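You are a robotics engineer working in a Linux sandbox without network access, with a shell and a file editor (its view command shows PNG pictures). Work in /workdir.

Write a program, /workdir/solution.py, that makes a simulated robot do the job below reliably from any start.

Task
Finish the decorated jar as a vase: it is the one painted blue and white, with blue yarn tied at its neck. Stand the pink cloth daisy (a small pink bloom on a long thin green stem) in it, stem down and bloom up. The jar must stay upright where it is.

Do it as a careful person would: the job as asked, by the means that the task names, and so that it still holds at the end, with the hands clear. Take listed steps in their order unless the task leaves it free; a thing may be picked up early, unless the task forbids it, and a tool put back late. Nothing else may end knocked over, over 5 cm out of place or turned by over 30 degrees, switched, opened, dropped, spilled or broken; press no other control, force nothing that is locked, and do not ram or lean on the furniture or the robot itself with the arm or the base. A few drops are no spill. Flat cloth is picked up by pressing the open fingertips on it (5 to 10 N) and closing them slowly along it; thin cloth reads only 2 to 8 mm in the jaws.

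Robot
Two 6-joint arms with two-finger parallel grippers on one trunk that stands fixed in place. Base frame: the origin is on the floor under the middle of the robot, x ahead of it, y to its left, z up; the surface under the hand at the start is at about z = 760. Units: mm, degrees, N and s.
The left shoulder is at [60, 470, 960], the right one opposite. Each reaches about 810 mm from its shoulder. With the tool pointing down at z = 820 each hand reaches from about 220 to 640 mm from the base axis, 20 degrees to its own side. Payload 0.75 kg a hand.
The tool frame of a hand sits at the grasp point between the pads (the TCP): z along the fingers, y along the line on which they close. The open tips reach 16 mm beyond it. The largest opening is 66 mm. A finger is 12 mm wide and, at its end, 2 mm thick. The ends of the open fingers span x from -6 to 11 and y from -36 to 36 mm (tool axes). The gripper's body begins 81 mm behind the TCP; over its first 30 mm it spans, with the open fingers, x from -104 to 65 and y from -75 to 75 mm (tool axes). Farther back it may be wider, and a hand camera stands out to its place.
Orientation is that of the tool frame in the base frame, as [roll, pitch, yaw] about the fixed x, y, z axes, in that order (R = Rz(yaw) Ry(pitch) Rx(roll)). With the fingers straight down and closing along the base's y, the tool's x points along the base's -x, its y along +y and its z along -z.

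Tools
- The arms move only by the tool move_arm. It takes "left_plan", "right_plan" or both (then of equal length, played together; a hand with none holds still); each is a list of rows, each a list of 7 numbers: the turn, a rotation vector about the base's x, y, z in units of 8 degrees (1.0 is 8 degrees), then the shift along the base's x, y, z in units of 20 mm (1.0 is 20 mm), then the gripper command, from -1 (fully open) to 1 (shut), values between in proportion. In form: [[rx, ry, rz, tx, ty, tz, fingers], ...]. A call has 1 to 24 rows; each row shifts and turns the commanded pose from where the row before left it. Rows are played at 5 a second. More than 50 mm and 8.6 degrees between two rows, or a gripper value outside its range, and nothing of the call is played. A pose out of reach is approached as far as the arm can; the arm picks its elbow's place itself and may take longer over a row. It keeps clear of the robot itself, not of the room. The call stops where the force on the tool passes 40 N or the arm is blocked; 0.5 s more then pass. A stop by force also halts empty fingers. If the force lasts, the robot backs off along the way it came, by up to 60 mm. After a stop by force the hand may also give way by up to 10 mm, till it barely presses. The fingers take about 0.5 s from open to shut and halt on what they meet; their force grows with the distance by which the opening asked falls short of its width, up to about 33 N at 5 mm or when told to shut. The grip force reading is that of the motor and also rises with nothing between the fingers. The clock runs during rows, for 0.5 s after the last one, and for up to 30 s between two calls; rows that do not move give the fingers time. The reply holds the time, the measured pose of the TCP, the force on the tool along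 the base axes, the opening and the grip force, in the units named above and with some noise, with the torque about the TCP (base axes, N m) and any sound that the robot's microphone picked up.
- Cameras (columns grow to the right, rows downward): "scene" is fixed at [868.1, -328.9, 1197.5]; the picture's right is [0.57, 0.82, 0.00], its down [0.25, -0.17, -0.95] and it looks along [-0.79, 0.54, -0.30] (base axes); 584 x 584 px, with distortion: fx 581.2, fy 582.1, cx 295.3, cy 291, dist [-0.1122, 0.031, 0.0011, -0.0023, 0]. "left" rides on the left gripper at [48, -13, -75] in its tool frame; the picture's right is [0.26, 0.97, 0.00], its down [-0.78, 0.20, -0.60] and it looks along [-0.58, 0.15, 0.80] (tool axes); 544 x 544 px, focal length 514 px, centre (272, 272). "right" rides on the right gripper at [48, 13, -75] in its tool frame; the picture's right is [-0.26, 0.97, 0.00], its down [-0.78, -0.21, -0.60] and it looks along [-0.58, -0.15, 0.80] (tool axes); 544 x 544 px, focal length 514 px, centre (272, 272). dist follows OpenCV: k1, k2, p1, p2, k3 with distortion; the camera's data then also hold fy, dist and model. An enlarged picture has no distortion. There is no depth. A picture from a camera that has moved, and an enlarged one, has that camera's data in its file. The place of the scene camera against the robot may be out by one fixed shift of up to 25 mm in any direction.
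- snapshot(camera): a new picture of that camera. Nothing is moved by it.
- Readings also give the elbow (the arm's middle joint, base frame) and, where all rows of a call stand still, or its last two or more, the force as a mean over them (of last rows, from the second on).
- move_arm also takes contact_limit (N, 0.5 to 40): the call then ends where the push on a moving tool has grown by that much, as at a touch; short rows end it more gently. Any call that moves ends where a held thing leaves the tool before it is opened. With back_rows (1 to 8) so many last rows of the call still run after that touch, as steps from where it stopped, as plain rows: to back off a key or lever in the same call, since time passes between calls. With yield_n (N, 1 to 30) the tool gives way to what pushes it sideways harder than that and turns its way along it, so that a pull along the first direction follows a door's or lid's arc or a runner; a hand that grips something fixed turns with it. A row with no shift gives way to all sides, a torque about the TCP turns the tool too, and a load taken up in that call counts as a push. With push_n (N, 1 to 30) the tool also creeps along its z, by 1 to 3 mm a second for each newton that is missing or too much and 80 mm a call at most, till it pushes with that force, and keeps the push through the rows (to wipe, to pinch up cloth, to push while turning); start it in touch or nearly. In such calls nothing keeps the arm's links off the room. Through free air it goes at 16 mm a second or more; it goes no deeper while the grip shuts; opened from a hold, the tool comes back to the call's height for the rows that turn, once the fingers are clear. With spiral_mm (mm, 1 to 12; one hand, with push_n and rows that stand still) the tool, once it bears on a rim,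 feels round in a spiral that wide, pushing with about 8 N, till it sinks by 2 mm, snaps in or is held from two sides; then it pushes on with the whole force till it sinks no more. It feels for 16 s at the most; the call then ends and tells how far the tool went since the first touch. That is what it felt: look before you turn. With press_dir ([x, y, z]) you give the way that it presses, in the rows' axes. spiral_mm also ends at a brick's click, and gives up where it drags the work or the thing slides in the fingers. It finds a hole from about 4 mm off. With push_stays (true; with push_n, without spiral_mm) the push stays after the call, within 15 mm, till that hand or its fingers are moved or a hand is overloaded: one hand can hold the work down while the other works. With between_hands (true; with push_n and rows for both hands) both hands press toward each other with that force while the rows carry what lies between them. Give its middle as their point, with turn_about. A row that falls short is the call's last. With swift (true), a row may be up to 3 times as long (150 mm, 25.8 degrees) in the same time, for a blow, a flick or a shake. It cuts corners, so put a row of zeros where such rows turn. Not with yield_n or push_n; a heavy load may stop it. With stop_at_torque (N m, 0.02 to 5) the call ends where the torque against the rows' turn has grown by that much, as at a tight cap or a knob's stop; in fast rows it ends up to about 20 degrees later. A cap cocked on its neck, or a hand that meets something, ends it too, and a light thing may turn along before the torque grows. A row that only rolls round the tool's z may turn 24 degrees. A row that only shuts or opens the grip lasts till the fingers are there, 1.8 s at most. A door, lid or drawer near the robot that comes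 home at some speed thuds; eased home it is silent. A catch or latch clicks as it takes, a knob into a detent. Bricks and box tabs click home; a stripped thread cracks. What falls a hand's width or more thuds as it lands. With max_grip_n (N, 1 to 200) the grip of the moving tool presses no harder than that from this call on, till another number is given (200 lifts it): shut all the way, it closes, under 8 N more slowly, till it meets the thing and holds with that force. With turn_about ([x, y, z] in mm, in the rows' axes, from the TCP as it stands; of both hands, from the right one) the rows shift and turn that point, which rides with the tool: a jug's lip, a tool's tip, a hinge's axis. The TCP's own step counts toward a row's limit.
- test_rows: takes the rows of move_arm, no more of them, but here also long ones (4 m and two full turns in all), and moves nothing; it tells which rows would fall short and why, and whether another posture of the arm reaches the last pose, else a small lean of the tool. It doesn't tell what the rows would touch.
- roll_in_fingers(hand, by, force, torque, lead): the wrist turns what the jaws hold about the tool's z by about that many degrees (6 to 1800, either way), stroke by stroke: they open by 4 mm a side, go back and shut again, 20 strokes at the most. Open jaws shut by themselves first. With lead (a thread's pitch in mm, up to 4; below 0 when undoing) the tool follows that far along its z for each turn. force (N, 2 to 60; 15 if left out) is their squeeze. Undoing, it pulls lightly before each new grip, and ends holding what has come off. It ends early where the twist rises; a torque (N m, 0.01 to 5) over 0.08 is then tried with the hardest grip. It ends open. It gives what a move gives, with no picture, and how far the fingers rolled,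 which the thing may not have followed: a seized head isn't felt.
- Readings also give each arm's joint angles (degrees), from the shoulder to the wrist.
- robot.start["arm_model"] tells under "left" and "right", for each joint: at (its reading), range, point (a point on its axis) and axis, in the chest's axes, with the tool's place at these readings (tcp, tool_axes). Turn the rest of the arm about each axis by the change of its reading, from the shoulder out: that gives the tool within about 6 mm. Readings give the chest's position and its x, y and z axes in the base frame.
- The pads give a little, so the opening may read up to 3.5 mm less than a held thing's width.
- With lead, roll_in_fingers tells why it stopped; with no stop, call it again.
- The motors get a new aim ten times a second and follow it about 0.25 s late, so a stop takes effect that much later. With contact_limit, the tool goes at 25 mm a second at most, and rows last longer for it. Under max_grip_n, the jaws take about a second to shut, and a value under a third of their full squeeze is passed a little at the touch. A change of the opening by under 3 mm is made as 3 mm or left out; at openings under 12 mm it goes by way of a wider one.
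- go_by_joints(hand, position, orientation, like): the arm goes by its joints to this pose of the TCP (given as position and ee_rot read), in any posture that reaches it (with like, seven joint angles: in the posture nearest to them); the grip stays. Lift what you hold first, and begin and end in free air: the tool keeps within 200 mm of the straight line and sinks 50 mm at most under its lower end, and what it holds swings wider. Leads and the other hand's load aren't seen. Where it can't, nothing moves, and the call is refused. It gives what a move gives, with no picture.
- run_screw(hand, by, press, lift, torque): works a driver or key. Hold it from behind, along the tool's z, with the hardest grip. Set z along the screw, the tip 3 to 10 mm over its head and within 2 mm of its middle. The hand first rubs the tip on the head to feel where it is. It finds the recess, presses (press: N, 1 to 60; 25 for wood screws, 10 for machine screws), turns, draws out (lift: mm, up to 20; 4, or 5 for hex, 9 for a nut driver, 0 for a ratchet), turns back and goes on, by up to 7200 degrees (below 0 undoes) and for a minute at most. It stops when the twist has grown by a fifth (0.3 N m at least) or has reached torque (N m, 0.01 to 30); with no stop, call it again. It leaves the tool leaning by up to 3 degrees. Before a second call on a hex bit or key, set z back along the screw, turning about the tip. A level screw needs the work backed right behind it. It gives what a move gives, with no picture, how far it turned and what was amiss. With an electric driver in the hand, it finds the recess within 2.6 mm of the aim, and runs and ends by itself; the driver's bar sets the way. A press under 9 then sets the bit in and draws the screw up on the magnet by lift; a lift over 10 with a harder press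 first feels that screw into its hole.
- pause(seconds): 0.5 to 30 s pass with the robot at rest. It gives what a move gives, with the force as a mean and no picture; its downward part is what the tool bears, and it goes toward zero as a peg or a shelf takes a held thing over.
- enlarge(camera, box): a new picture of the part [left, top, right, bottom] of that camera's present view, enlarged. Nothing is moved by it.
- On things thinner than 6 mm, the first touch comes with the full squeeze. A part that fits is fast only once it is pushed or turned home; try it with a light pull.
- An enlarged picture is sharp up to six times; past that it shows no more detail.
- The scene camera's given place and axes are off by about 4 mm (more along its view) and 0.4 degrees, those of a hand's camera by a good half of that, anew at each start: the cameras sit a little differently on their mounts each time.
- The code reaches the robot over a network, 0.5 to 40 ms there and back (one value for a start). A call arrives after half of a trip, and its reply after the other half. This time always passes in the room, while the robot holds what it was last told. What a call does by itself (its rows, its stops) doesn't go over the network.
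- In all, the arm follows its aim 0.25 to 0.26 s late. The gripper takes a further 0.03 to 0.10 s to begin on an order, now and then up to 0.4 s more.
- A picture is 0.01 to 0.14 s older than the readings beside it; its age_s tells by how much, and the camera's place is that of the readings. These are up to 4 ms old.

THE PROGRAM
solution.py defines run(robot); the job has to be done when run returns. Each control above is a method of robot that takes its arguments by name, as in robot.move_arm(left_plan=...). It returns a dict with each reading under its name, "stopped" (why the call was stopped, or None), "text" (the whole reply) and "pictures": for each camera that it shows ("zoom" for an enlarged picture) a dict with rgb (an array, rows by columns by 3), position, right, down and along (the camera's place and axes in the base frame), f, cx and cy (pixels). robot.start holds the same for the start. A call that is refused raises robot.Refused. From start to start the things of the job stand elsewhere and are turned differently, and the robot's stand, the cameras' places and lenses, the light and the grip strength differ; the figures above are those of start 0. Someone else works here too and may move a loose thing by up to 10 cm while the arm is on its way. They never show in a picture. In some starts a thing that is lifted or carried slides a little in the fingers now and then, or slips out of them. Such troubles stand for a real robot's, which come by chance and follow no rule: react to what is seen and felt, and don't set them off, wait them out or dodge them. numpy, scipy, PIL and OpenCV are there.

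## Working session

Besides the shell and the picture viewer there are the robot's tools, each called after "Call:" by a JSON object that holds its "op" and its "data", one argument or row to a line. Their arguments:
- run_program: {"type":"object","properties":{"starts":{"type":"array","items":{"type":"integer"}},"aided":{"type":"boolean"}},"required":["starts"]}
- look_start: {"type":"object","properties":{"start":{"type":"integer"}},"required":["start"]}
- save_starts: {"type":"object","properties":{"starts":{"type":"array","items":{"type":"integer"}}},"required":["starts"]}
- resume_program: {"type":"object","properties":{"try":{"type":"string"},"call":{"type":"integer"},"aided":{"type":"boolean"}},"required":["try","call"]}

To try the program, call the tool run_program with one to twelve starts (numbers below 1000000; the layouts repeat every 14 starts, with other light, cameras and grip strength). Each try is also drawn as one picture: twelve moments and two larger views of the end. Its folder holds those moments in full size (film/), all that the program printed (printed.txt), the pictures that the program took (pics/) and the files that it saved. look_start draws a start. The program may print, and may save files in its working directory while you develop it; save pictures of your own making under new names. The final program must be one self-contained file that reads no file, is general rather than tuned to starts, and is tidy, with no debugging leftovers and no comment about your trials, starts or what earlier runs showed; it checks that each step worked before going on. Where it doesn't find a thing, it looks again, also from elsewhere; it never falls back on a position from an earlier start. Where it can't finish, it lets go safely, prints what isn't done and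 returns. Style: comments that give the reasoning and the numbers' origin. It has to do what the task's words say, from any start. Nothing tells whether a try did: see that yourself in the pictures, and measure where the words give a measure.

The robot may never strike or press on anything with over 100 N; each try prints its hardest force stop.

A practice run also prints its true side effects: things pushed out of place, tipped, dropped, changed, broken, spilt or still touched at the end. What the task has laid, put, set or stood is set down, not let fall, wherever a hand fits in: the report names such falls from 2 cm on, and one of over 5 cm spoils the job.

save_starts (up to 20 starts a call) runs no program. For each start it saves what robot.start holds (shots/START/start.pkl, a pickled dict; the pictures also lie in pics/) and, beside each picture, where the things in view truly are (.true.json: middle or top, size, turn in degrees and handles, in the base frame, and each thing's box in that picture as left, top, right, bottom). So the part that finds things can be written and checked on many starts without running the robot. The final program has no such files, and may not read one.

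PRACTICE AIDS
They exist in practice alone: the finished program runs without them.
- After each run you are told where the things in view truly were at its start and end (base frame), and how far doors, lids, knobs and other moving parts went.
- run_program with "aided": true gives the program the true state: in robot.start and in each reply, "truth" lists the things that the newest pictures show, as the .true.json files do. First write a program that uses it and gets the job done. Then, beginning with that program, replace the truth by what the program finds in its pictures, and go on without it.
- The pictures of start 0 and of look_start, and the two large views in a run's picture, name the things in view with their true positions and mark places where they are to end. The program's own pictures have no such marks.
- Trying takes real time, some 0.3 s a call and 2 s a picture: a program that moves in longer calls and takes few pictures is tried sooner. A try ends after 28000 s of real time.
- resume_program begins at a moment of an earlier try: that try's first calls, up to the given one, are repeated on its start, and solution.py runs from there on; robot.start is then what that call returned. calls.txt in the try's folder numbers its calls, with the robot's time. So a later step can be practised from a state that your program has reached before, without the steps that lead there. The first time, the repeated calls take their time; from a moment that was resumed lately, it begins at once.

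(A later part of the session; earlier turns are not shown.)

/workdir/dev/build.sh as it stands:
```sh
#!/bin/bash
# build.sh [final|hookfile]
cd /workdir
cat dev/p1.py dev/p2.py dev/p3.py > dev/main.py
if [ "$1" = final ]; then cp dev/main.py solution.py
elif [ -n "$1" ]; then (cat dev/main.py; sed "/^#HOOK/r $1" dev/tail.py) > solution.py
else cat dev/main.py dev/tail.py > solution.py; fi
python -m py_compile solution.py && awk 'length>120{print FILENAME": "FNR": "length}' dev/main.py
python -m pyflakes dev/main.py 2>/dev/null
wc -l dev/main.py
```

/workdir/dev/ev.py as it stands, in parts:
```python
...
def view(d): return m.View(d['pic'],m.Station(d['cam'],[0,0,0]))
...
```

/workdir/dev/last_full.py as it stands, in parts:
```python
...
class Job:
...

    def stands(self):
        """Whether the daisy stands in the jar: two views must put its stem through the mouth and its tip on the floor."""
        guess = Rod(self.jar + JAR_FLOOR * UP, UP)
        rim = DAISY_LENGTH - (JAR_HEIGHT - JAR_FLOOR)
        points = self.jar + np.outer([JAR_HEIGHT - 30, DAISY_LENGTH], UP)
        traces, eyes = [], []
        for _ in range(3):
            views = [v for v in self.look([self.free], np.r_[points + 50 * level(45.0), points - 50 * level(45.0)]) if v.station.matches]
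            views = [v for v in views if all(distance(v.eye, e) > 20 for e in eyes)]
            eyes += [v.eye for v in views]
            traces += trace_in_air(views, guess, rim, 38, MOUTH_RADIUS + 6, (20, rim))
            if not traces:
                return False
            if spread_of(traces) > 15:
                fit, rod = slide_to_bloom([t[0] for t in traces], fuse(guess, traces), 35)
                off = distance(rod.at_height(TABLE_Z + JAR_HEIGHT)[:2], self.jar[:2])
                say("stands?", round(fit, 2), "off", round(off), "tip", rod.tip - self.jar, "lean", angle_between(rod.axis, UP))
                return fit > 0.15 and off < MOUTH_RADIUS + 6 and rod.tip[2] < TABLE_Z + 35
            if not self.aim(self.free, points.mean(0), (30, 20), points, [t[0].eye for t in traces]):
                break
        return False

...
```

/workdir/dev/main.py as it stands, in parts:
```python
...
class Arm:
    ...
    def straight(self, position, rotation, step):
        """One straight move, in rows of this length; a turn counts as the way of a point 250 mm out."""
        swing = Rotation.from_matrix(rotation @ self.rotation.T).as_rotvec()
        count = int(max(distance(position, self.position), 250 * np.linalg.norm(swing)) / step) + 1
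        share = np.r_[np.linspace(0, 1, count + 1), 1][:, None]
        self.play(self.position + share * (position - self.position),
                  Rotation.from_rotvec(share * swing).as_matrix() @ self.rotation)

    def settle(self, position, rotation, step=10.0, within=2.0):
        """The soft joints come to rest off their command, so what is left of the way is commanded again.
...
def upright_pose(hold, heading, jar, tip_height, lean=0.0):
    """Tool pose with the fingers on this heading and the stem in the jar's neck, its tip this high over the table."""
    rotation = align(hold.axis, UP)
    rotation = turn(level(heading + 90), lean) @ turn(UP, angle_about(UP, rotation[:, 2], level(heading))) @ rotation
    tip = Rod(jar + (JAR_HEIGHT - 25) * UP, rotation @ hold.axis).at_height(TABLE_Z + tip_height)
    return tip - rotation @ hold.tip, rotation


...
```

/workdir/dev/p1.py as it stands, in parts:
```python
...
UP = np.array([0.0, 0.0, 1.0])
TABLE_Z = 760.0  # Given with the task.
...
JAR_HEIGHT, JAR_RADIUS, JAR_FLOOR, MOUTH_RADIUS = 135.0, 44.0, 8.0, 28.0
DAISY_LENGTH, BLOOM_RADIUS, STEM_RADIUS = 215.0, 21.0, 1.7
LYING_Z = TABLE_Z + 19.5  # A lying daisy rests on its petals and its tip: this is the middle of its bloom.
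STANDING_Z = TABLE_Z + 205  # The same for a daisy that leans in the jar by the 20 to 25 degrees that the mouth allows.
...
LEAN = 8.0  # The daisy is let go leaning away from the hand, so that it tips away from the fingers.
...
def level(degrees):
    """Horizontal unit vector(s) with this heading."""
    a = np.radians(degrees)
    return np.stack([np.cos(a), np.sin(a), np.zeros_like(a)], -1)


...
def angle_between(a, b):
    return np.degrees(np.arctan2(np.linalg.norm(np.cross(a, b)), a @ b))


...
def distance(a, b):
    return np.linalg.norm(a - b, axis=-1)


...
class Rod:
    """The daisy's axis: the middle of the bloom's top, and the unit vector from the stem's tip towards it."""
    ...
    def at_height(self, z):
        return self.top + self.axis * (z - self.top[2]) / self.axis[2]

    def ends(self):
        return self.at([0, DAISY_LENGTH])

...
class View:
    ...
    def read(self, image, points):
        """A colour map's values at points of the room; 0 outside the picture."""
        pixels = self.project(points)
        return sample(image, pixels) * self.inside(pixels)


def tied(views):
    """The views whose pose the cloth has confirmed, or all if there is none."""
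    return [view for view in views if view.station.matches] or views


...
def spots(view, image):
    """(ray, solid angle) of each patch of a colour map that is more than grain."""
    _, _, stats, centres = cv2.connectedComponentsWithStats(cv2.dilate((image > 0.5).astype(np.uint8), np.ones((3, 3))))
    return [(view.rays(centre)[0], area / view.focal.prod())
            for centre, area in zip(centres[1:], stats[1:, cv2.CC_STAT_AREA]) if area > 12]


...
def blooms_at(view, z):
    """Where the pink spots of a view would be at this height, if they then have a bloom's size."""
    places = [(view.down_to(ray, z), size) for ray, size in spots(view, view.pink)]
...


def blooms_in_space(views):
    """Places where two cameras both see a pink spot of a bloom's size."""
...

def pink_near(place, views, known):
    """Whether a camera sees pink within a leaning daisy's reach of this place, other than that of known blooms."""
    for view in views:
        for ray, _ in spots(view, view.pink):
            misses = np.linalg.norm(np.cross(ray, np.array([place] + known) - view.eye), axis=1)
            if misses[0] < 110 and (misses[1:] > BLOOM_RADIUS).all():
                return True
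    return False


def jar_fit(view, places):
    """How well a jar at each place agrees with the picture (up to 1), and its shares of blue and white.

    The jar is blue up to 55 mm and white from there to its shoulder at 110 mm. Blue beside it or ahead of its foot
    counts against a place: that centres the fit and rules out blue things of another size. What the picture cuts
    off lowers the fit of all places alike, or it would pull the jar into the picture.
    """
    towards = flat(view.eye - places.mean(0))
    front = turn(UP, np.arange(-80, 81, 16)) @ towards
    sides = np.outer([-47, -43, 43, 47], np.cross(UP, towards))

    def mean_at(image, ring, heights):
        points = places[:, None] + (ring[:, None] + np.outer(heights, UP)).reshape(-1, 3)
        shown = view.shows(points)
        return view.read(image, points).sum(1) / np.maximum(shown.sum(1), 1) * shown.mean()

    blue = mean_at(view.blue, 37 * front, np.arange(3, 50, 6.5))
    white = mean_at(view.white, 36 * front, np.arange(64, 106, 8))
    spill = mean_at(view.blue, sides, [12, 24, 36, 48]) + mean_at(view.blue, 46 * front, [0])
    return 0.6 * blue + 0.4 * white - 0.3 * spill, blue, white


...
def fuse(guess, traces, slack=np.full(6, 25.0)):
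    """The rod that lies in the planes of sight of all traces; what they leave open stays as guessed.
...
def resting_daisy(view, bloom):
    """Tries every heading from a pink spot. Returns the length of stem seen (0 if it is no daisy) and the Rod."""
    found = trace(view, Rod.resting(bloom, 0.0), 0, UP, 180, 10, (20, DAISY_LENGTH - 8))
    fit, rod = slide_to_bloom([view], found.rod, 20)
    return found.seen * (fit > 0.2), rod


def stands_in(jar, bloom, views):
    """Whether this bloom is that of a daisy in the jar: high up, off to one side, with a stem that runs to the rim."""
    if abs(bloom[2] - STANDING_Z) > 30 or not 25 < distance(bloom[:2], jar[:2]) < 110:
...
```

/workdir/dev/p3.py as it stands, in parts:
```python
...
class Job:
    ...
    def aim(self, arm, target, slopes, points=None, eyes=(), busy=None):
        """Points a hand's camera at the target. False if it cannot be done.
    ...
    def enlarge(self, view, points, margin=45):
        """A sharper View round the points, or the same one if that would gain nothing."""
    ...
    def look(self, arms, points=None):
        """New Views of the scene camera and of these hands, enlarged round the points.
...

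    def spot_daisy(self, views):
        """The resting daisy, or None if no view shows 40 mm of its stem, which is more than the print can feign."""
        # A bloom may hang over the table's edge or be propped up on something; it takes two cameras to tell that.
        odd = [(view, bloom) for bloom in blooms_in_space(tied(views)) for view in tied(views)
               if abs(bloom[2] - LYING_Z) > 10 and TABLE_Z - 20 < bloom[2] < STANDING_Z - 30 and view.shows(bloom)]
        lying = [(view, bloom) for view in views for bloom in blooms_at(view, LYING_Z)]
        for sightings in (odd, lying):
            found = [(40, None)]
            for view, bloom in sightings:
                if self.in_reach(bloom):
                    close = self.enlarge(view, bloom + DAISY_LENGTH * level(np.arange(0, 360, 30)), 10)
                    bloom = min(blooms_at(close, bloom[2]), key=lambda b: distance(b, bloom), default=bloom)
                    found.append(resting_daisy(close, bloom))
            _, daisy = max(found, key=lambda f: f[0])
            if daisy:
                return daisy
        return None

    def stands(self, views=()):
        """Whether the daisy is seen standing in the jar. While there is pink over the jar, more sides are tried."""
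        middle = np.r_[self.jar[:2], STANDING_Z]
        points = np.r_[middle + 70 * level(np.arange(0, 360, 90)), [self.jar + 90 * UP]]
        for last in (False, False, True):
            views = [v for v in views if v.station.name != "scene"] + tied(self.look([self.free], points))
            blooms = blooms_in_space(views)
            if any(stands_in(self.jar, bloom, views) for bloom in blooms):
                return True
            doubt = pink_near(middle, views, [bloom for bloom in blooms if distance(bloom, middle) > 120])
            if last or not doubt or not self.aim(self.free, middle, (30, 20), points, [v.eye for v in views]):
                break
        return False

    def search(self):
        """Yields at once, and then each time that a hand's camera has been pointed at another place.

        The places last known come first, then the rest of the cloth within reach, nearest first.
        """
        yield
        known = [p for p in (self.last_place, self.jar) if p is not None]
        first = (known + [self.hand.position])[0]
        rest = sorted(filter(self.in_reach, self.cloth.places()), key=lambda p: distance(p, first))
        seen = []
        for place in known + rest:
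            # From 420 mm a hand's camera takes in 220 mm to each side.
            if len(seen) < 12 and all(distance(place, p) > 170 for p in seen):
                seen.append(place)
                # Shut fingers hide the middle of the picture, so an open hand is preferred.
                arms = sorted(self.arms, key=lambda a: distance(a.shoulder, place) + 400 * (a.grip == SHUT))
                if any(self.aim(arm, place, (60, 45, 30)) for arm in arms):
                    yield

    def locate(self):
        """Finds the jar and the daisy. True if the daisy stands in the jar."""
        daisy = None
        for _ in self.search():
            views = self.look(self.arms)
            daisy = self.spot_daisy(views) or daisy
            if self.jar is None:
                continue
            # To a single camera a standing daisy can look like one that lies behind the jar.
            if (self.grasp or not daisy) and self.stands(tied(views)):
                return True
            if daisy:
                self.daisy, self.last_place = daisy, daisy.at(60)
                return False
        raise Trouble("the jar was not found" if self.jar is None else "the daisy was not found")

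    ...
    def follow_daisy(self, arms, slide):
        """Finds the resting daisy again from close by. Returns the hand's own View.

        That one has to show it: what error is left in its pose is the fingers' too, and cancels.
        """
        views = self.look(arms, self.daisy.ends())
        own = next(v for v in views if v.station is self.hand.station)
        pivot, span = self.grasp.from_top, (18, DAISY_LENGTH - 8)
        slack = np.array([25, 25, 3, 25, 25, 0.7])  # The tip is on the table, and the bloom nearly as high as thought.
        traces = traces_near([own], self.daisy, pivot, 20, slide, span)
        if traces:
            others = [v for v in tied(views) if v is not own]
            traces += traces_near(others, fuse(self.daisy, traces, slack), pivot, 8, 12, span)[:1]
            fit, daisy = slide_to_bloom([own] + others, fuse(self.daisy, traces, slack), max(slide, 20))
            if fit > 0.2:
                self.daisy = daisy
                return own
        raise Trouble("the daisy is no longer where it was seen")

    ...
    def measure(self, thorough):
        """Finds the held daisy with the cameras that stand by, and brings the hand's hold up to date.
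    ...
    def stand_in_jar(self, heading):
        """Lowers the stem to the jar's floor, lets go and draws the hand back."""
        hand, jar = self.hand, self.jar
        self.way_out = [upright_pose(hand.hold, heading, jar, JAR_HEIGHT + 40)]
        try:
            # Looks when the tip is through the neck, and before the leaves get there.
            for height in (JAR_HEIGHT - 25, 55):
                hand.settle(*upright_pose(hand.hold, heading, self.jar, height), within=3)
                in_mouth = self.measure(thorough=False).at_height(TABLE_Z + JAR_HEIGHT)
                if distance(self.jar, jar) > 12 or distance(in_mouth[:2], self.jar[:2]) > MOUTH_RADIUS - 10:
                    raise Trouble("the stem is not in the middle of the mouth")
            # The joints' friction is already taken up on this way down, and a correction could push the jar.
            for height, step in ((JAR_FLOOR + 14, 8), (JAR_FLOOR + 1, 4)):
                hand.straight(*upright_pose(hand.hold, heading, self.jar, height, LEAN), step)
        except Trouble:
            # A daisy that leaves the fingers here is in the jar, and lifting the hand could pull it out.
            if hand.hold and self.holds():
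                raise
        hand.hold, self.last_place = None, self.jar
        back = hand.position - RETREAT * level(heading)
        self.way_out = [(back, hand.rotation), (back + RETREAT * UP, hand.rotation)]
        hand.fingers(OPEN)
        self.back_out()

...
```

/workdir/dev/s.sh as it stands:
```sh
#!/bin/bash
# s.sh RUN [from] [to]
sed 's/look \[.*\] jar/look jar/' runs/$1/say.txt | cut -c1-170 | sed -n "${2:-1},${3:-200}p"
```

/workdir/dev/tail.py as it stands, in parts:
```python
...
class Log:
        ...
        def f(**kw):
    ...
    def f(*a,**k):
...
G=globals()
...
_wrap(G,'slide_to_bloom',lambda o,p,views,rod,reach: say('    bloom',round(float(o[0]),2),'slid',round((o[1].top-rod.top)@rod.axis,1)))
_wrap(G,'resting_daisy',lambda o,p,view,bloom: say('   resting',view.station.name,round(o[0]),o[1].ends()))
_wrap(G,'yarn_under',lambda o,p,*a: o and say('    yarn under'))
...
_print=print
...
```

```bash
cd /workdir && python - <<'EOF'
p=open('dev/p1.py').read()
old=p[p.index("def pink_near(place, views, known):"):p.index("def jar_fit(")]
new='''def pink_near(place, views):
    """Whether a camera sees pink within a leaning daisy's reach of this place."""
    return any(np.linalg.norm(np.cross(ray, place - v.eye)) < 110 for v in views for ray, _ in spots(v, v.pink))


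'''
p=p.replace(old,new)
open('dev/p1.py','w').write(p)
p=open('dev/p3.py').read()
old=p[p.index("    def stands(self, views=()):"):p.index("    def search(self):")]
new='''    def stands(self):
        """Whether the daisy is seen standing in the jar. While there is pink over the jar, more sides are tried."""
        middle = np.r_[self.jar[:2], STANDING_Z]
        points = np.r_[middle + 70 * level(np.arange(0, 360, 90)), [self.jar + 90 * UP]]
        views = []
        for last in (False, False, True):
            views = [v for v in views if v.station.name != "scene"] + tied(self.look([self.free], points))
            if any(stands_in(self.jar, bloom, views) for bloom in blooms_in_space(views)):
                return True
            eyes = [view.eye for view in views]
            if last or not pink_near(middle, views) or not self.aim(self.free, middle, (30, 20), points, eyes):
                break
        return False

'''
p=p.replace(old,new)
old=p[p.index("            # To a single camera a standing daisy"):p.index("            if daisy:\n                self.daisy, self.last_place")]
new='''            # Once it has been handled it may stand in the jar, and to a single camera look like one that lies behind.
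            lies = daisy and (not self.grasp or any(distance(b, daisy.top) < 25 for b in blooms_in_space(tied(views))))
            if not lies and self.stands():
                return True
'''
p=p.replace(old,new)
p=p.replace('''                hand.settle(*upright_pose(hand.hold, heading, self.jar, height), within=3)
                in_mouth = self.measure(thorough=False).at_height(TABLE_Z + JAR_HEIGHT)
                if distance(self.jar, jar) > 12 or distance(in_mouth[:2], self.jar[:2]) > MOUTH_RADIUS - 10:
''','''                hand.settle(*upright_pose(hand.hold, heading, jar, height), within=3)
                in_mouth = self.measure(thorough=False).at_height(TABLE_Z + JAR_HEIGHT)
                # The hand now hides part of the jar, so only a plain shift of it is believed.
                if distance(self.jar, jar) > 20 or distance(in_mouth[:2], jar[:2]) > MOUTH_RADIUS - 10:
''').replace("hand.straight(*upright_pose(hand.hold, heading, self.jar, height, LEAN), step)","hand.straight(*upright_pose(hand.hold, heading, jar, height, LEAN), step)")
open('dev/p3.py','w').write(p)
EOF
dev/build.sh; for r in 28 68 30; do echo == $r; dev/s.sh 009_start$r | grep -v "holds\|settle" | cut -c1-130 | head -60; done
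```

```text
1387 dev/main.py
== 28
[4 2s] look jar [402.1 -72.1 760. ] 
[5 2s]     bloom 0.88 slid 3.8 
[5 2s]    resting scene 186 [[453.5 218.7 779.8]  [457.4   4.5 762. ]] 
[5 2s]     bloom 0.55 slid 5.3 
[5 2s]    resting left 44 [[455.4 222.  779.9]  [447.3   7.9 762.1]] 
[5 2s] spot [[453.5 218.7 779.8]  [457.4   4.5 762. ]] 
[5 2s] plan (25, 'left', (32, -1, 5, 0), 340) cpu 0.1 
[6 7s] aim right True [102.7  10.4  84.4 -34.5  94.   87.1] 
[13 13s] look jar [407.9 -64.6 760. ] 
[13 13s]     traces ['l'] [] spread 0 
[13 13s] PRINT Trouble: the daisy is no longer where it was seen 
[17 16s] look jar [405.5 -69.6 760. ] 
[18 16s]     bloom 0.87 slid 4.9 
[18 16s]    resting scene 155 [[475.7 172.5 779.9]  [481.3 -41.7 762.1]] 
[18 16s] spot [[475.7 172.5 779.9]  [481.3 -41.7 762.1]] 
[23 17s] look jar [406.  -69.3 760. ] 
[25 25s] aim right True [   5.8   22.7   47.    24.9  114.6 -103.1] 
[30 26s] look jar [405.5 -68.9 760. ] 
[31 28s] aim right True [   5.7   21.2   53.5   24.7  109.3 -106.9] 
[36 29s] look jar [405.1 -69.1 760. ] 
[36 29s]     stands_in False [  86.2 -119.4  248.6] 
[36 29s]     stands_in False [  86.1 -119.6  248.6] 
[36 29s] stands False 
[36 29s] plan (25, 'left', (32, -1, 5, 0), 340) cpu 0.2 
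[37 31s] aim right True [   4.5   19.2   56.5   25.6  107.4 -108. ] 
[44 33s] look jar [407.2 -67.6 760. ] 
[44 33s]     traces ['l'] [('l', 29, 29)] spread 0 
[44 33s]     traces ['s', 'r'] [('s', 171, 189), ('r', 135, 189)] spread 39 
[44 33s]     bloom 0.86 slid -10.0 
[44 33s]   lying moved [-3.3 -0.  -1.8] height [15.5  1.8] 
[50 38s] look jar None 
[50 38s]     traces ['l'] [('l', 39, 39)] spread 0 
[50 38s]     traces ['s'] [('s', 171, 189)] spread 0 
[50 38s]     bloom 0.89 slid 1.7 
[50 38s]   lying moved [ 1.  -0.5  0.6] height [16.   1.9] 
[55 41s] look jar [406. -66. 760.] 
[55 41s]     traces ['l'] [('l', 41, 44)] spread 0 
[55 41s]     traces ['s'] [('s', 101, 189)] spread 0 
[55 41s]     bloom 0.92 slid 2.8 
[55 41s]   lying moved [-0.1 -0.6  0.9] height [16.9  2. ] 
[59 46s] fingers 0.4 gap 19.9 at [472.9 140.2 800.9] 
[62 51s] fingers 1.0 gap 1.4 at [473.6 140.9 784.3] 
[67 55s] look jar None 
[67 55s]     bloom 0.0 slid 0.0 
[70 56s] look jar [405.4 -69.4 760. ] 
[76 65s] look jar [404.9 -68.9 760. ] 
[76 65s]     traces ['s', 'r'] [('s', 158, 160), ('r', 137, 160)] spread 43 
[76 65s]     bloom 0.49 slid 5.2 
[76 65s]   held tip [ 12.2   7.1 213.6] moved [[16.6  2.7  4.2]  [12.5  6.   4.6]] tilt 4.6 swing 2 rimgap 32 
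[84 71s] look jar [405. -69. 760.] 
[84 71s]     traces ['s', 'r'] [('s', 160, 160), ('r', 118, 160)] spread 49 
[84 71s]     bloom 0.56 slid 2.2 
[84 71s]   held tip [  1.3  -0.6 160.4] moved [[ 0.2 -3.2  2.2]  [ 1.5 -1.9  2.2]] tilt 0.9 swing 2 rimgap 33 
[91 76s] look jar [405.1 -69.2 760. ] 
[91 76s]     traces ['s', 'r'] [('s', 142, 142), ('r', 122, 142)] spread 49 
[91 76s]     bloom 0.61 slid 0.5 
[91 76s]   held tip [  1.2  -1.7 109.9] moved [[-1.2 -1.3  0.5]  [ 0.9 -0.3  0.5]] tilt 0.6 swing 1 rimgap 33 
[98 80s] look jar [405.2 -69.4 760. ] 
[98 80s]     traces ['s', 'r'] [('s', 87, 87), ('r', 83, 87)] spread 50 
[98 80s]     bloom 0.59 slid 2.2 
== 68
[4 2s] look jar [464.  -84.1 760. ] 
[5 2s]     bloom 0.38 slid -6.3 
[5 2s]    resting scene 77 [[284.8 107.3 779. ]  [488.2 174.8 761.2]] 
[5 2s] spot [[284.8 107.3 779. ]  [488.2 174.8 761.2]] 
[5 2s] plan (33, 'left', (32, -1, 5, 0), 280) cpu 0.2 
[6 9s] aim right True [  3.   -7.2  91.4  24.4  90.6 -85.4] 
[14 19s] look jar [466.8 -86.1 760. ] 
[14 19s]     traces ['l'] [('l', 20, 39)] spread 0 
[14 19s]     traces ['s', 'r'] [('r', 127, 189), ('s', 118, 189)] spread 4 
[14 19s]     bloom 0.0 slid 0.0 
[14 19s] PRINT Trouble: the daisy is no longer where it was seen 
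[18 21s] look jar [466.8 -86.1 760. ] 
[19 21s]     bloom 0.37 slid -9.5 
[19 21s]    resting scene 66 [[266.1 111.8 769.1]  [472.7 171.  761.4]] 
[19 21s]     bloom 0.66 slid 1.1 
[19 21s]    resting left 44 [[252.9 119.2 769.4]  [462.7 165.6 761.7]] 
[20 21s]     bloom 0.45 slid 5.4 
[20 21s]    resting right 139 [[252.  103.6 769.6]  [455.3 173.3 761.9]] 
[21 21s]     bloom 0.38 slid -9.4 
[21 21s]    resting scene 77 [[261.4 113.2 767.1]  [468.8 169.5 761.5]] 
[21 21s]     bloom 0.66 slid 1.6 
[21 21s]    resting left 47 [[250.9 120.3 767.3]  [461.6 162.8 761.7]] 
[22 21s]     bloom 0.45 slid 5.3 
[22 21s]    resting right 137 [[251.4 106.3 767.4]  [455.5 173.5 761.8]] 
[23 21s]     bloom 0.38 slid -10.4 
[23 21s]    resting scene 77 [[255.1 115.3 764.1]  [463.5 168.2 761.6]] 
[23 21s]     bloom 0.65 slid 1.7 
[23 21s]    resting left 47 [[249.  120.2 764.2]  [459.6 163.2 761.7]] 
[24 21s]     bloom 0.46 slid 5.0 
[24 21s]    resting right 138 [[250.5 111.3 764.2]  [456.1 173.9 761.8]] 
[24 21s] spot [[252.  103.6 769.6]  [455.3 173.3 761.9]] 
[29 24s] look jar [467.  -85.1 760. ] 
[29 24s]     stands_in False [-214.5  203.4    4.2] 
[30 28s] aim right True [ 81.4  -9.5  91.8 -22.7  90.9  48.5] 
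[35 30s] look jar [466.7 -83.8 760. ] 
[35 30s]     stands_in False [-214.   202.8    4.2] 
[36 33s] aim right True [ 84.4  31.   33.9 -27.4 116.1  72.9] 
[41 34s] look jar [465.6 -82.6 760. ] 
[41 34s]     stands_in False [-212.8  202.1    4.1] 
[41 34s] stands False 
[41 34s] plan (52, 'left', (32, -1, 5, 0), 280) cpu 0.3 
[43 42s] aim right True [  3.5  -7.   91.5  24.   89.9 -84.7] 
[50 44s] look jar [466.2 -85.8 760. ] 
[50 44s]     traces ['l'] [('l', 36, 44)] spread 0 
[50 44s]     traces ['s', 'r'] [('r', 136, 189), ('s', 128, 189)] spread 4 
[50 44s]     bloom 0.55 slid 17.5 
[50 44s]   lying moved [-1.1 11.1 -5.4] height [3.  1.9] 
[57 50s] look jar [470.3 -86.  760. ] 
[57 50s]     traces ['l'] [('l', 37, 44)] spread 0 
[57 50s]     traces ['s'] [('s', 137, 189)] spread 0 
[57 50s]     bloom 0.64 slid 9.5 
[57 50s]   lying moved [-2.7 -0.1 -2.3] height [0.7 1.9] 
[63 53s] look jar [470.8 -86.  760. ] 
[63 53s]     traces ['l'] [('l', 39, 44)] spread 0 
[63 53s]     traces ['s'] [('s', 137, 189)] spread 0 
[63 53s]     bloom 0.66 slid 2.3 
[63 53s]   lying moved [ 0.1  0.3 -0.7] height [0. 2.] 
[65 56s] fingers 0.4 gap 20.0 at [276.2 124.3 792.5] 
[67 60s] fingers 1.0 gap 1.5 at [276.  123.6 777.4] 
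[72 63s] look jar [470.3 -86.1 760. ] 
== 30
[4 2s] look jar [  27.2 -925.3  760. ] 
[5 2s]     bloom 0.58 slid 0.6 
[5 2s]    resting scene 157 [[ 107.6 -734.3  779.6]  [ 312.6 -671.9  761.8]] 
[5 2s] spot [[ 107.6 -734.3  779.6]  [ 312.6 -671.9  761.8]] 
[5 2s] plan (24, 'right', (32, -1, 5, 0), 200) cpu 0.3 
[7 11s] aim left True [ 94.9  12.6  41.9  -2.6  90.9 -10.7] 
[15 21s] look jar [  23.9 -930.7  760. ] 
[15 21s]     traces ['r'] [('r', 34, 34)] spread 0 
[15 21s]     traces ['s', 'l'] [('s', 151, 189), ('l', 102, 189)] spread 88 
[15 21s]     bloom 0.61 slid -4.1 
[15 21s]   lying moved [-2.6 -4.5 -1.1] height [15.8  1.6] 
[20 26s] look jar [  25.3 -930.4  760. ] 
[20 26s]     traces ['r'] [('r', 39, 39)] spread 0 
[20 26s]     traces ['s'] [('s', 157, 189)] spread 0 
[20 26s]     bloom 0.66 slid -0.7 
[20 26s]   lying moved [-0.8 -1.1 -0.3] height [15.5  1.4] 
[25 29s] look jar [  24.4 -931.6  760. ] 
[25 29s]     traces ['r'] [('r', 40, 44)] spread 0 
[25 29s]     traces ['s'] [('s', 158, 189)] spread 0 
[25 29s]     bloom 0.67 slid 1.2 
[25 29s]   lying moved [-0.4 -1.3  0.6] height [16.1  1.6] 
[27 32s] fingers 0.4 gap 20.0 at [ 128.2 -734.9  796.5] 
[30 36s] fingers 1.0 gap 1.3 at [ 129.7 -735.7  781.7] 
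[35 40s] look jar [  23.9 -931.8  760. ] 
[35 40s]     bloom 0.0 slid 0.0 
[39 42s] look jar [  20.8 -933.9  760. ] 
[46 48s] look jar [  21.3 -938.5  760. ] 
[46 48s]     traces ['s', 'l'] [('l', 154, 160), ('s', 119, 160)] spread 84 
[46 48s]     bloom 0.55 slid 2.1 
[46 48s]   held tip [ -4.7   0.3 200.9] moved [[-0.4 -0.2  2.1]  [-5.1 -0.6  2.1]] tilt 1.2 swing 1 rimgap 36 
[54 52s] look jar [  20.2 -928.5  760. ] 
[54 52s]     traces ['s', 'l'] [('l', 160, 160), ('s', 114, 160)] spread 83 
[54 52s]     bloom 0.49 slid 1.3 
[54 52s]   held tip [  1.  -11.  160.1] moved [[-0.1  2.2  1.2]  [-0.2 -0.8  1.3]] tilt 0.7 swing 1 rimgap 36 
[63 58s] look jar [  20.4 -936.7  760. ] 
[63 58s]     traces ['s', 'l'] [('l', 158, 160), ('s', 113, 160)] spread 83 
[63 58s]     bloom 0.47 slid 0.7 
[63 58s]   held tip [  0.6   6.1 162.2] moved [[ 0.5  0.3  0.7]  [-0.1 -1.1  0.7]] tilt 0.9 swing 2 rimgap 36 
[72 63s] look jar [  20.4 -928.4  760. ] 
[72 63s]     traces ['s', 'l'] [('l', 158, 160), ('s', 115, 160)] spread 84 
[72 63s]     bloom 0.47 slid 0.1 
[72 63s]   held tip [  1.1  -6.3 158.6] moved [[-0.4  0.2  0.1]  [ 1.   0.6  0.1]] tilt 0.7 swing 1 rimgap 36 
[81 68s] look jar [  20.3 -928.6  760. ] 
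[81 68s]     traces ['s', 'l'] [('l', 156, 160), ('s', 112, 160)] spread 83 
[81 68s]     bloom 0.4 slid 0.6 
[81 68s]   held tip [  0.4   0.1 160.1] moved [[ 0.3  1.7  0.6]  [ 0.8 -0.3  0.6]] tilt 0.5 swing 2 rimgap 36 
[90 74s] look jar [  20.7 -934.4  760. ] 
[90 74s]     traces ['s', 'l'] [('l', 142, 142), ('s', 94, 142)] spread 84 
[90 74s]     bloom 0.41 slid 0.8 
[90 74s]   held tip [ -0.2   5.1 109.8] moved [[-0.8 -3.1  0.8]  [-0.  -0.5  0.8]] tilt 1.0 swing 1 rimgap 35 
[98 78s] look jar [  20.5 -931.1  760. ] 
[98 78s]     traces ['s', 'l'] [('l', 86, 86), ('s', 25, 86)] spread 83 
[98 78s]     bloom 0.49 slid -0.7 
[98 78s]   held tip [-3.8 -3.6 52.7] moved [[ 2.2 -0.  -0.7]  [-2.6 -1.4 -0.7]] tilt 1.3 swing 2 rimgap 37 
[101 84s] fingers -1.0 gap 66.1 at [  16.3 -931.8  954.3] 
[108 91s] look jar [  20.7 -931.   760. ] 
[108 91s]     traces ['s', 'l'] [('l', 60, 60), ('s', 53, 60)] spread 85 
[108 91s]     stands_in True [-47.7 -16.6 203.1] 
[108 91s] stands True 
[108 91s] PRINT The daisy stands in the jar. 
```

```bash
cd /workdir && python - <<'EOF'
p=open('dev/p3.py').read()
old=p[p.index("    def spot_daisy(self, views):"):p.index("    def stands(self):")]
new='''    def spot_daisy(self, views):
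        """The resting daisy, or None if no view shows 40 mm of its stem, which is more than the print can feign."""
        def examine(view, bloom):
            close = self.enlarge(view, bloom + DAISY_LENGTH * level(np.arange(0, 360, 30)), 10)
            bloom = min(blooms_at(close, bloom[2]), key=lambda b: distance(b, bloom), default=bloom)
            return resting_daisy(close, bloom)

        # A bloom may hang over the table's edge or be propped up. Two cameras have to agree on that, stem and all.
        for bloom in filter(self.in_reach, blooms_in_space(tied(views))):
            if abs(bloom[2] - LYING_Z) > 10 and TABLE_Z - 20 < bloom[2] < STANDING_Z - 30:
                best, second = sorted((examine(view, bloom) for view in tied(views)), key=lambda f: -f.seen)[:2]
                if best.seen > 40 and second.seen > 20 and angle_between(best.rod.axis, second.rod.axis) < 20:
                    return best.rod
        found = [examine(view, bloom) for view in views for bloom in filter(self.in_reach, blooms_at(view, LYING_Z))]
        best = max(found, key=lambda f: f.seen, default=None)
        return best.rod if best and best.seen > 40 else None

'''
p=p.replace(old,new)
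p=p.replace("fuse(self.daisy, traces, slack), max(slide, 20))","fuse(self.daisy, traces, slack), 2 * slide)")
open('dev/p3.py','w').write(p)
p=open('dev/p1.py').read()
p=p.replace('''    """Tries every heading from a pink spot. Returns the length of stem seen (0 if it is no daisy) and the Rod."""''','''    """The best Trace of all headings from a pink spot; nothing counts as seen if the spot has no bloom's shape."""''')
p=p.replace("    return found.seen * (fit > 0.2), rod\n","    return found._replace(seen=found.seen * (fit > 0.2), rod=rod)\n")
open('dev/p1.py','w').write(p)
p=open('dev/tail.py').read()
p=p.replace("round(o[0]),o[1].ends()","round(o.seen),o.rod.ends()")
open('dev/tail.py','w').write(p)
EOF
cat > dev/h_grasps.py <<'EOF'
# hook: force odd grasps, chosen by the start's readings
_pp=plan_pick; _n=[0]
def plan_pick(arms,daisy,jar,eye):
    global GRASPS
    _n[0]+=1
    if _n[0]>1: return _pp(arms,daisy,jar,eye)
    k=int(abs(daisy.top[0])*1000)%6
    sel=[lambda g:g.side==1 and g.from_top<50, lambda g:g.from_top==135, lambda g:g.from_top==170, lambda g:g.tilt==25 and g.from_top<50, lambda g:g.tilt==-30 and g.from_top<50, lambda g:g.roll==10 and g.side==1 and g.from_top<50][k]
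    full=GRASPS; rj=reaches_jar
    able=[a for a in arms if rj(a,jar)]
    G['reaches_jar']=lambda a,j:a in able
    GRASPS=[g for g in full if sel(g)]
    out=_pp(arms,daisy,jar,eye)
    GRASPS=full; G['reaches_jar']=rj
    _print('HOOK',k,out and out.grasp,out and bool(out.carry))
    return out or _pp(arms,daisy,jar,eye)
EOF
dev/build.sh dev/h_grasps.py
```

```text
1386 dev/main.py
```

Call:
{"op": "run_program", "data": {
  "starts": [33,34,35,36,37,38,39,41,42,43,44,45],
  "aided": true
}}

```text
start 33: the program ran to its end; ended at 104 s after 113 calls; force stops 0; side effects: none; picture: runs/010_start33/film.png
truly, at the start (base frame, mm): cloth daisy middle [377.0, 164.0, 781.0], turned -150.0 degrees; leaf-patterned jar middle [488.0, -59.0, 827.0], turned -97.0 degrees; length of yarn middle [396.0, 74.0, 752.0]; banding wheel head middle [630.0, 320.0, 814.0], turned to -0.0 degrees (shut 0.0, open 360.0)
truly, at the end (base frame, mm): cloth daisy middle [486.0, -59.0, 869.0], turned -97.0 degrees; leaf-patterned jar middle [488.0, -59.0, 827.0], turned -97.0 degrees; length of yarn middle [396.0, 74.0, 752.0]; banding wheel head middle [630.0, 320.0, 814.0], turned to -0.0 degrees (shut 0.0, open 360.0)
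truly, parts that move: banding wheel head turns from 0 (shut) to 360 (open) degrees: -0 at the start, -0 to -0 on the way, -0 at the end
HOOK 2 Grasp(from_top=170, side=-1, tilt=5, roll=0) False
Trouble: the daisy is no longer where it was seen
The daisy stands in the jar.
cpu 20

start 34: the program ran to its end; ended at 110 s after 127 calls; force stops 0; side effects: none; picture: runs/010_start34/film.png
truly, at the start (base frame, mm): cloth daisy middle [498.0, 105.0, 781.0], turned 75.0 degrees; leaf-patterned jar middle [458.0, -85.0, 827.0], turned 63.0 degrees
truly, at the end (base frame, mm): cloth daisy middle [457.0, -88.0, 869.0], turned -17.0 degrees; leaf-patterned jar middle [458.0, -85.0, 827.0], turned 63.0 degrees; length of yarn middle [487.0, -241.0, 708.0]
truly, parts that move: banding wheel head turns from 0 (shut) to 360 (open) degrees: -0 at the start, -0 to -0 on the way, -0 at the end
HOOK 2 Grasp(from_top=170, side=-1, tilt=15, roll=0) False
Trouble: the daisy is no longer where it was seen
The daisy stands in the jar.
cpu 16

start 35: the program ran to its end; ended at 91 s after 110 calls; force stops 0; side effects: none; picture: runs/010_start35/film.png
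truly, at the start (base frame, mm): cloth daisy middle [419.0, 76.0, 781.0], turned 98.0 degrees; leaf-patterned jar middle [443.0, -114.0, 827.0], turned 1.0 degrees; length of yarn middle [327.0, -226.0, 767.0]
truly, at the end (base frame, mm): cloth daisy middle [442.0, -112.0, 868.0], turned -38.0 degrees; leaf-patterned jar middle [443.0, -114.0, 827.0], turned 1.0 degrees; length of yarn middle [327.0, -226.0, 767.0]
truly, parts that move: banding wheel head turns from 0 (shut) to 360 (open) degrees: -0 at the start, -0 to -0 on the way, -0 at the end
HOOK 4 Grasp(from_top=32, side=-1, tilt=-30, roll=0) False
Trouble: the daisy is no longer where it was seen
The daisy stands in the jar.
cpu 13

start 36: the program ran to its end; ended at 99 s after 139 calls; force stops 0; side effects: none; picture: runs/010_start36/film.png
truly, at the start (base frame, mm): cloth daisy middle [459.0, 78.0, 781.0], turned 7.0 degrees; leaf-patterned jar middle [489.0, -51.0, 827.0], turned 152.0 degrees
truly, at the end (base frame, mm): cloth daisy middle [442.0, 99.0, 779.0], turned -3.0 degrees; leaf-patterned jar middle [489.0, -51.0, 827.0], turned 152.0 degrees; length of yarn middle [618.0, -169.0, 768.0]; banding wheel head middle [730.0, 320.0, 814.0], turned to -0.0 degrees (shut 0.0, open 360.0); banding wheel middle [730.0, 320.0, 781.0], turned -90.0 degrees; blue paint pot lid middle [905.0, 245.0, 818.0], turned -80.0 degrees; blue paint pot middle [905.0, 245.0, 790.0], turned -80.0 degrees
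truly, parts that move: banding wheel head turns from 0 (shut) to 360 (open) degrees: -0 at the start, -0 to -0 on the way, -0 at the end
HOOK 1 Grasp(from_top=135, side=-1, tilt=-5, roll=0) False
Trouble: the daisy is no longer where it was seen
Trouble: the daisy is no longer where it was seen
Trouble: the daisy is no longer where it was seen
Trouble: the daisy is no longer where it was seen
Trouble: the daisy is no longer where it was seen
Not done: the daisy was not seen standing in the jar.
cpu 29

start 37: the program ran to its end; ended at 71 s after 84 calls; force stops 0; side effects: none; picture: runs/010_start37/film.png
truly, at the start (base frame, mm): cloth daisy middle [333.0, 88.0, 781.0], turned -72.0 degrees; leaf-patterned jar middle [460.0, -29.0, 827.0], turned -79.0 degrees; length of yarn middle [317.0, 61.0, 761.0]
truly, at the end (base frame, mm): cloth daisy middle [461.0, -28.0, 869.0], turned -60.0 degrees; leaf-patterned jar middle [460.0, -29.0, 827.0], turned -79.0 degrees; length of yarn middle [317.0, 61.0, 761.0]
truly, parts that move: banding wheel head turns from 0 (shut) to 360 (open) degrees: -0 at the start, -0 to -0 on the way, -0 at the end
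HOOK 0 Grasp(from_top=32, side=1, tilt=-5, roll=0) True
The daisy stands in the jar.
cpu 9

start 38: the program ran to its end; ended at 69 s after 83 calls; force stops 0; side effects: none; picture: runs/010_start38/film.png
truly, at the start (base frame, mm): cloth daisy middle [370.0, 247.0, 781.0], turned -93.0 degrees; leaf-patterned jar middle [472.0, -84.0, 827.0], turned -82.0 degrees; length of yarn middle [358.0, 28.0, 710.0]
truly, at the end (base frame, mm): cloth daisy middle [486.0, -85.0, 868.0], turned -85.0 degrees; leaf-patterned jar middle [472.0, -84.0, 827.0], turned -82.0 degrees; length of yarn middle [358.0, 28.0, 710.0]; banding wheel head middle [680.0, 320.0, 814.0], turned to -0.0 degrees (shut 0.0, open 360.0)
truly, parts that move: banding wheel head turns from 0 (shut) to 360 (open) degrees: -0 at the start, -0 to -0 on the way, -0 at the end
HOOK 5 Grasp(from_top=32, side=1, tilt=5, roll=10) True
The daisy stands in the jar.
cpu 10

start 39: the program ran to its end; ended at 171 s after 214 calls; force stops 0; side effects: none; picture: runs/010_start39/film.png
truly, at the start (base frame, mm): cloth daisy middle [443.0, 162.0, 781.0], turned -106.0 degrees; leaf-patterned jar middle [503.0, -88.0, 827.0], turned -121.0 degrees; length of yarn middle [468.0, 69.0, 762.0]
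truly, at the end (base frame, mm): cloth daisy middle [520.0, -99.0, 862.0], turned -91.0 degrees; leaf-patterned jar middle [503.0, -88.0, 827.0], turned -121.0 degrees; length of yarn middle [468.0, 69.0, 762.0]; banding wheel head middle [680.0, 270.0, 814.0], turned to -0.0 degrees (shut 0.0, open 360.0)
truly, parts that move: banding wheel head turns from 0 (shut) to 360 (open) degrees: -0 at the start, -0 to -0 on the way, -0 at the end
HOOK 3 Grasp(from_top=38, side=-1, tilt=25, roll=0) True
Trouble: the left arm does not get to its place
Trouble: the left arm stopped in row 4 (left hand): the arm was blocked; the commanded pose is now the measured one
Trouble: the left arm does not get to its place
Trouble: the daisy is no longer where it was seen
Trouble: the daisy is no longer where it was seen
The daisy stands in the jar.
cpu 25

start 41: the program ran to its end; ended at 128 s after 135 calls; force stops 0; side effects: none; picture: runs/010_start41/film.png
truly, at the start (base frame, mm): cloth daisy middle [427.0, -12.0, 781.0], turned 146.0 degrees; leaf-patterned jar middle [479.0, -318.0, 827.0], turned 106.0 degrees; banding wheel head middle [630.0, 120.0, 814.0], turned to -0.0 degrees (shut 0.0, open 360.0)
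truly, at the end (base frame, mm): cloth daisy middle [492.0, -304.0, 858.0], turned 59.0 degrees; leaf-patterned jar middle [479.0, -318.0, 827.0], turned 106.0 degrees; banding wheel head middle [630.0, 120.0, 814.0], turned to -0.0 degrees (shut 0.0, open 360.0); length of yarn middle [618.0, -401.0, 767.0]; banding wheel middle [630.0, 120.0, 781.0], turned -90.0 degrees; square glass jar middle [565.0, 295.0, 822.0], turned -90.0 degrees; rinsing glass middle [730.0, 295.0, 815.0], turned -90.0 degrees; pearl flower middle [595.0, -744.0, 762.0], turned 80.0 degrees
truly, parts that move: banding wheel head turns from 0 (shut) to 360 (open) degrees: -0 at the start, -0 to -0 on the way, -0 at the end
HOOK 2 Grasp(from_top=170, side=-1, tilt=5, roll=-10) False
The daisy stands in the jar.
cpu 16

start 42: the program ran to its end; ended at 132 s after 141 calls; force stops 0; side effects: none; picture: runs/010_start42/film.png
truly, at the start (base frame, mm): cloth daisy middle [455.0, 115.0, 781.0], turned 91.0 degrees; leaf-patterned jar middle [405.0, -64.0, 827.0], turned -32.0 degrees; banding wheel head middle [630.0, 320.0, 814.0], turned to -0.0 degrees (shut 0.0, open 360.0)
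truly, at the end (base frame, mm): cloth daisy middle [408.0, -59.0, 869.0], turned -21.0 degrees; leaf-patterned jar middle [405.0, -64.0, 827.0], turned -32.0 degrees; backing card middle [575.0, -580.0, 760.0], turned -90.0 degrees
truly, parts that move: banding wheel head turns from 0 (shut) to 360 (open) degrees: -0 at the start, -0 to -0 on the way, -0 at the end
HOOK 2 Grasp(from_top=170, side=-1, tilt=15, roll=0) False
Trouble: the daisy did not come up with the fingers
The daisy stands in the jar.
cpu 18

start 43: the program ran to its end; ended at 131 s after 136 calls; force stops 0; side effects: none; picture: runs/010_start43/film.png
truly, at the start (base frame, mm): cloth daisy middle [404.0, 233.0, 781.0], turned -93.0 degrees; leaf-patterned jar middle [536.0, -87.0, 827.0], turned 67.0 degrees
truly, at the end (base frame, mm): cloth daisy middle [554.0, -98.0, 859.0], turned 1.0 degrees; leaf-patterned jar middle [536.0, -87.0, 827.0], turned 67.0 degrees; length of yarn middle [592.0, -238.0, 767.0]
truly, parts that move: banding wheel head turns from 0 (shut) to 360 (open) degrees: -0 at the start, -0 to -0 on the way, -0 at the end
HOOK 2 Grasp(from_top=170, side=-1, tilt=5, roll=0) False
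The daisy stands in the jar.
cpu 17

start 44: the program ran to its end; ended at 126 s after 137 calls; force stops 0; side effects: none; picture: runs/010_start44/film.png
truly, at the start (base frame, mm): cloth daisy middle [216.0, -702.0, 781.0], turned -162.0 degrees; leaf-patterned jar middle [34.0, -927.0, 827.0], turned 44.0 degrees
truly, at the end (base frame, mm): cloth daisy middle [15.0, -916.0, 858.0], turned 164.0 degrees; leaf-patterned jar middle [34.0, -927.0, 827.0], turned 44.0 degrees; length of yarn middle [26.0, -1088.0, 767.0]; banding wheel head middle [420.0, -1030.0, 814.0], turned to -0.0 degrees (shut 0.0, open 360.0); banding wheel middle [420.0, -1030.0, 781.0], turned 180.0 degrees; blue paint pot lid middle [345.0, -1205.0, 818.0], turned -170.0 degrees
truly, parts that move: banding wheel head turns from 0 (shut) to 360 (open) degrees: -0 at the start, -0 to -0 on the way, -0 at the end
HOOK 2 Grasp(from_top=170, side=-1, tilt=5, roll=0) False
The daisy stands in the jar.
cpu 16

start 45: the program ran to its end; ended at 136 s after 155 calls; force stops 0; side effects: none; picture: runs/010_start45/film.png
truly, at the start (base frame, mm): cloth daisy middle [390.0, 196.0, 780.0], turned -137.0 degrees; leaf-patterned jar middle [545.0, 79.0, 827.0], turned 99.0 degrees; length of yarn middle [465.0, 102.0, 767.0]; banding wheel head middle [630.0, 520.0, 814.0], turned to -0.0 degrees (shut 0.0, open 360.0)
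truly, at the end (base frame, mm): cloth daisy middle [543.0, 77.0, 869.0], turned -78.0 degrees; leaf-patterned jar middle [545.0, 79.0, 827.0], turned 99.0 degrees; length of yarn middle [477.0, 108.0, 767.0]
truly, parts that move: banding wheel head turns from 0 (shut) to 360 (open) degrees: -0 at the start, -0 to -0 on the way, -0 at the end; glue gun switch slides from 0 (shut) to 13 (open) mm: 0 at the start, 0 to 0 on the way, 0 at the end; white tea light button slides from 0 (shut) to 2 (open) mm: -0 at the start, -0 to -0 on the way, -0 at the end
HOOK 2 Grasp(from_top=170, side=-1, tilt=5, roll=0) False
The daisy stands in the jar.
cpu 25
```

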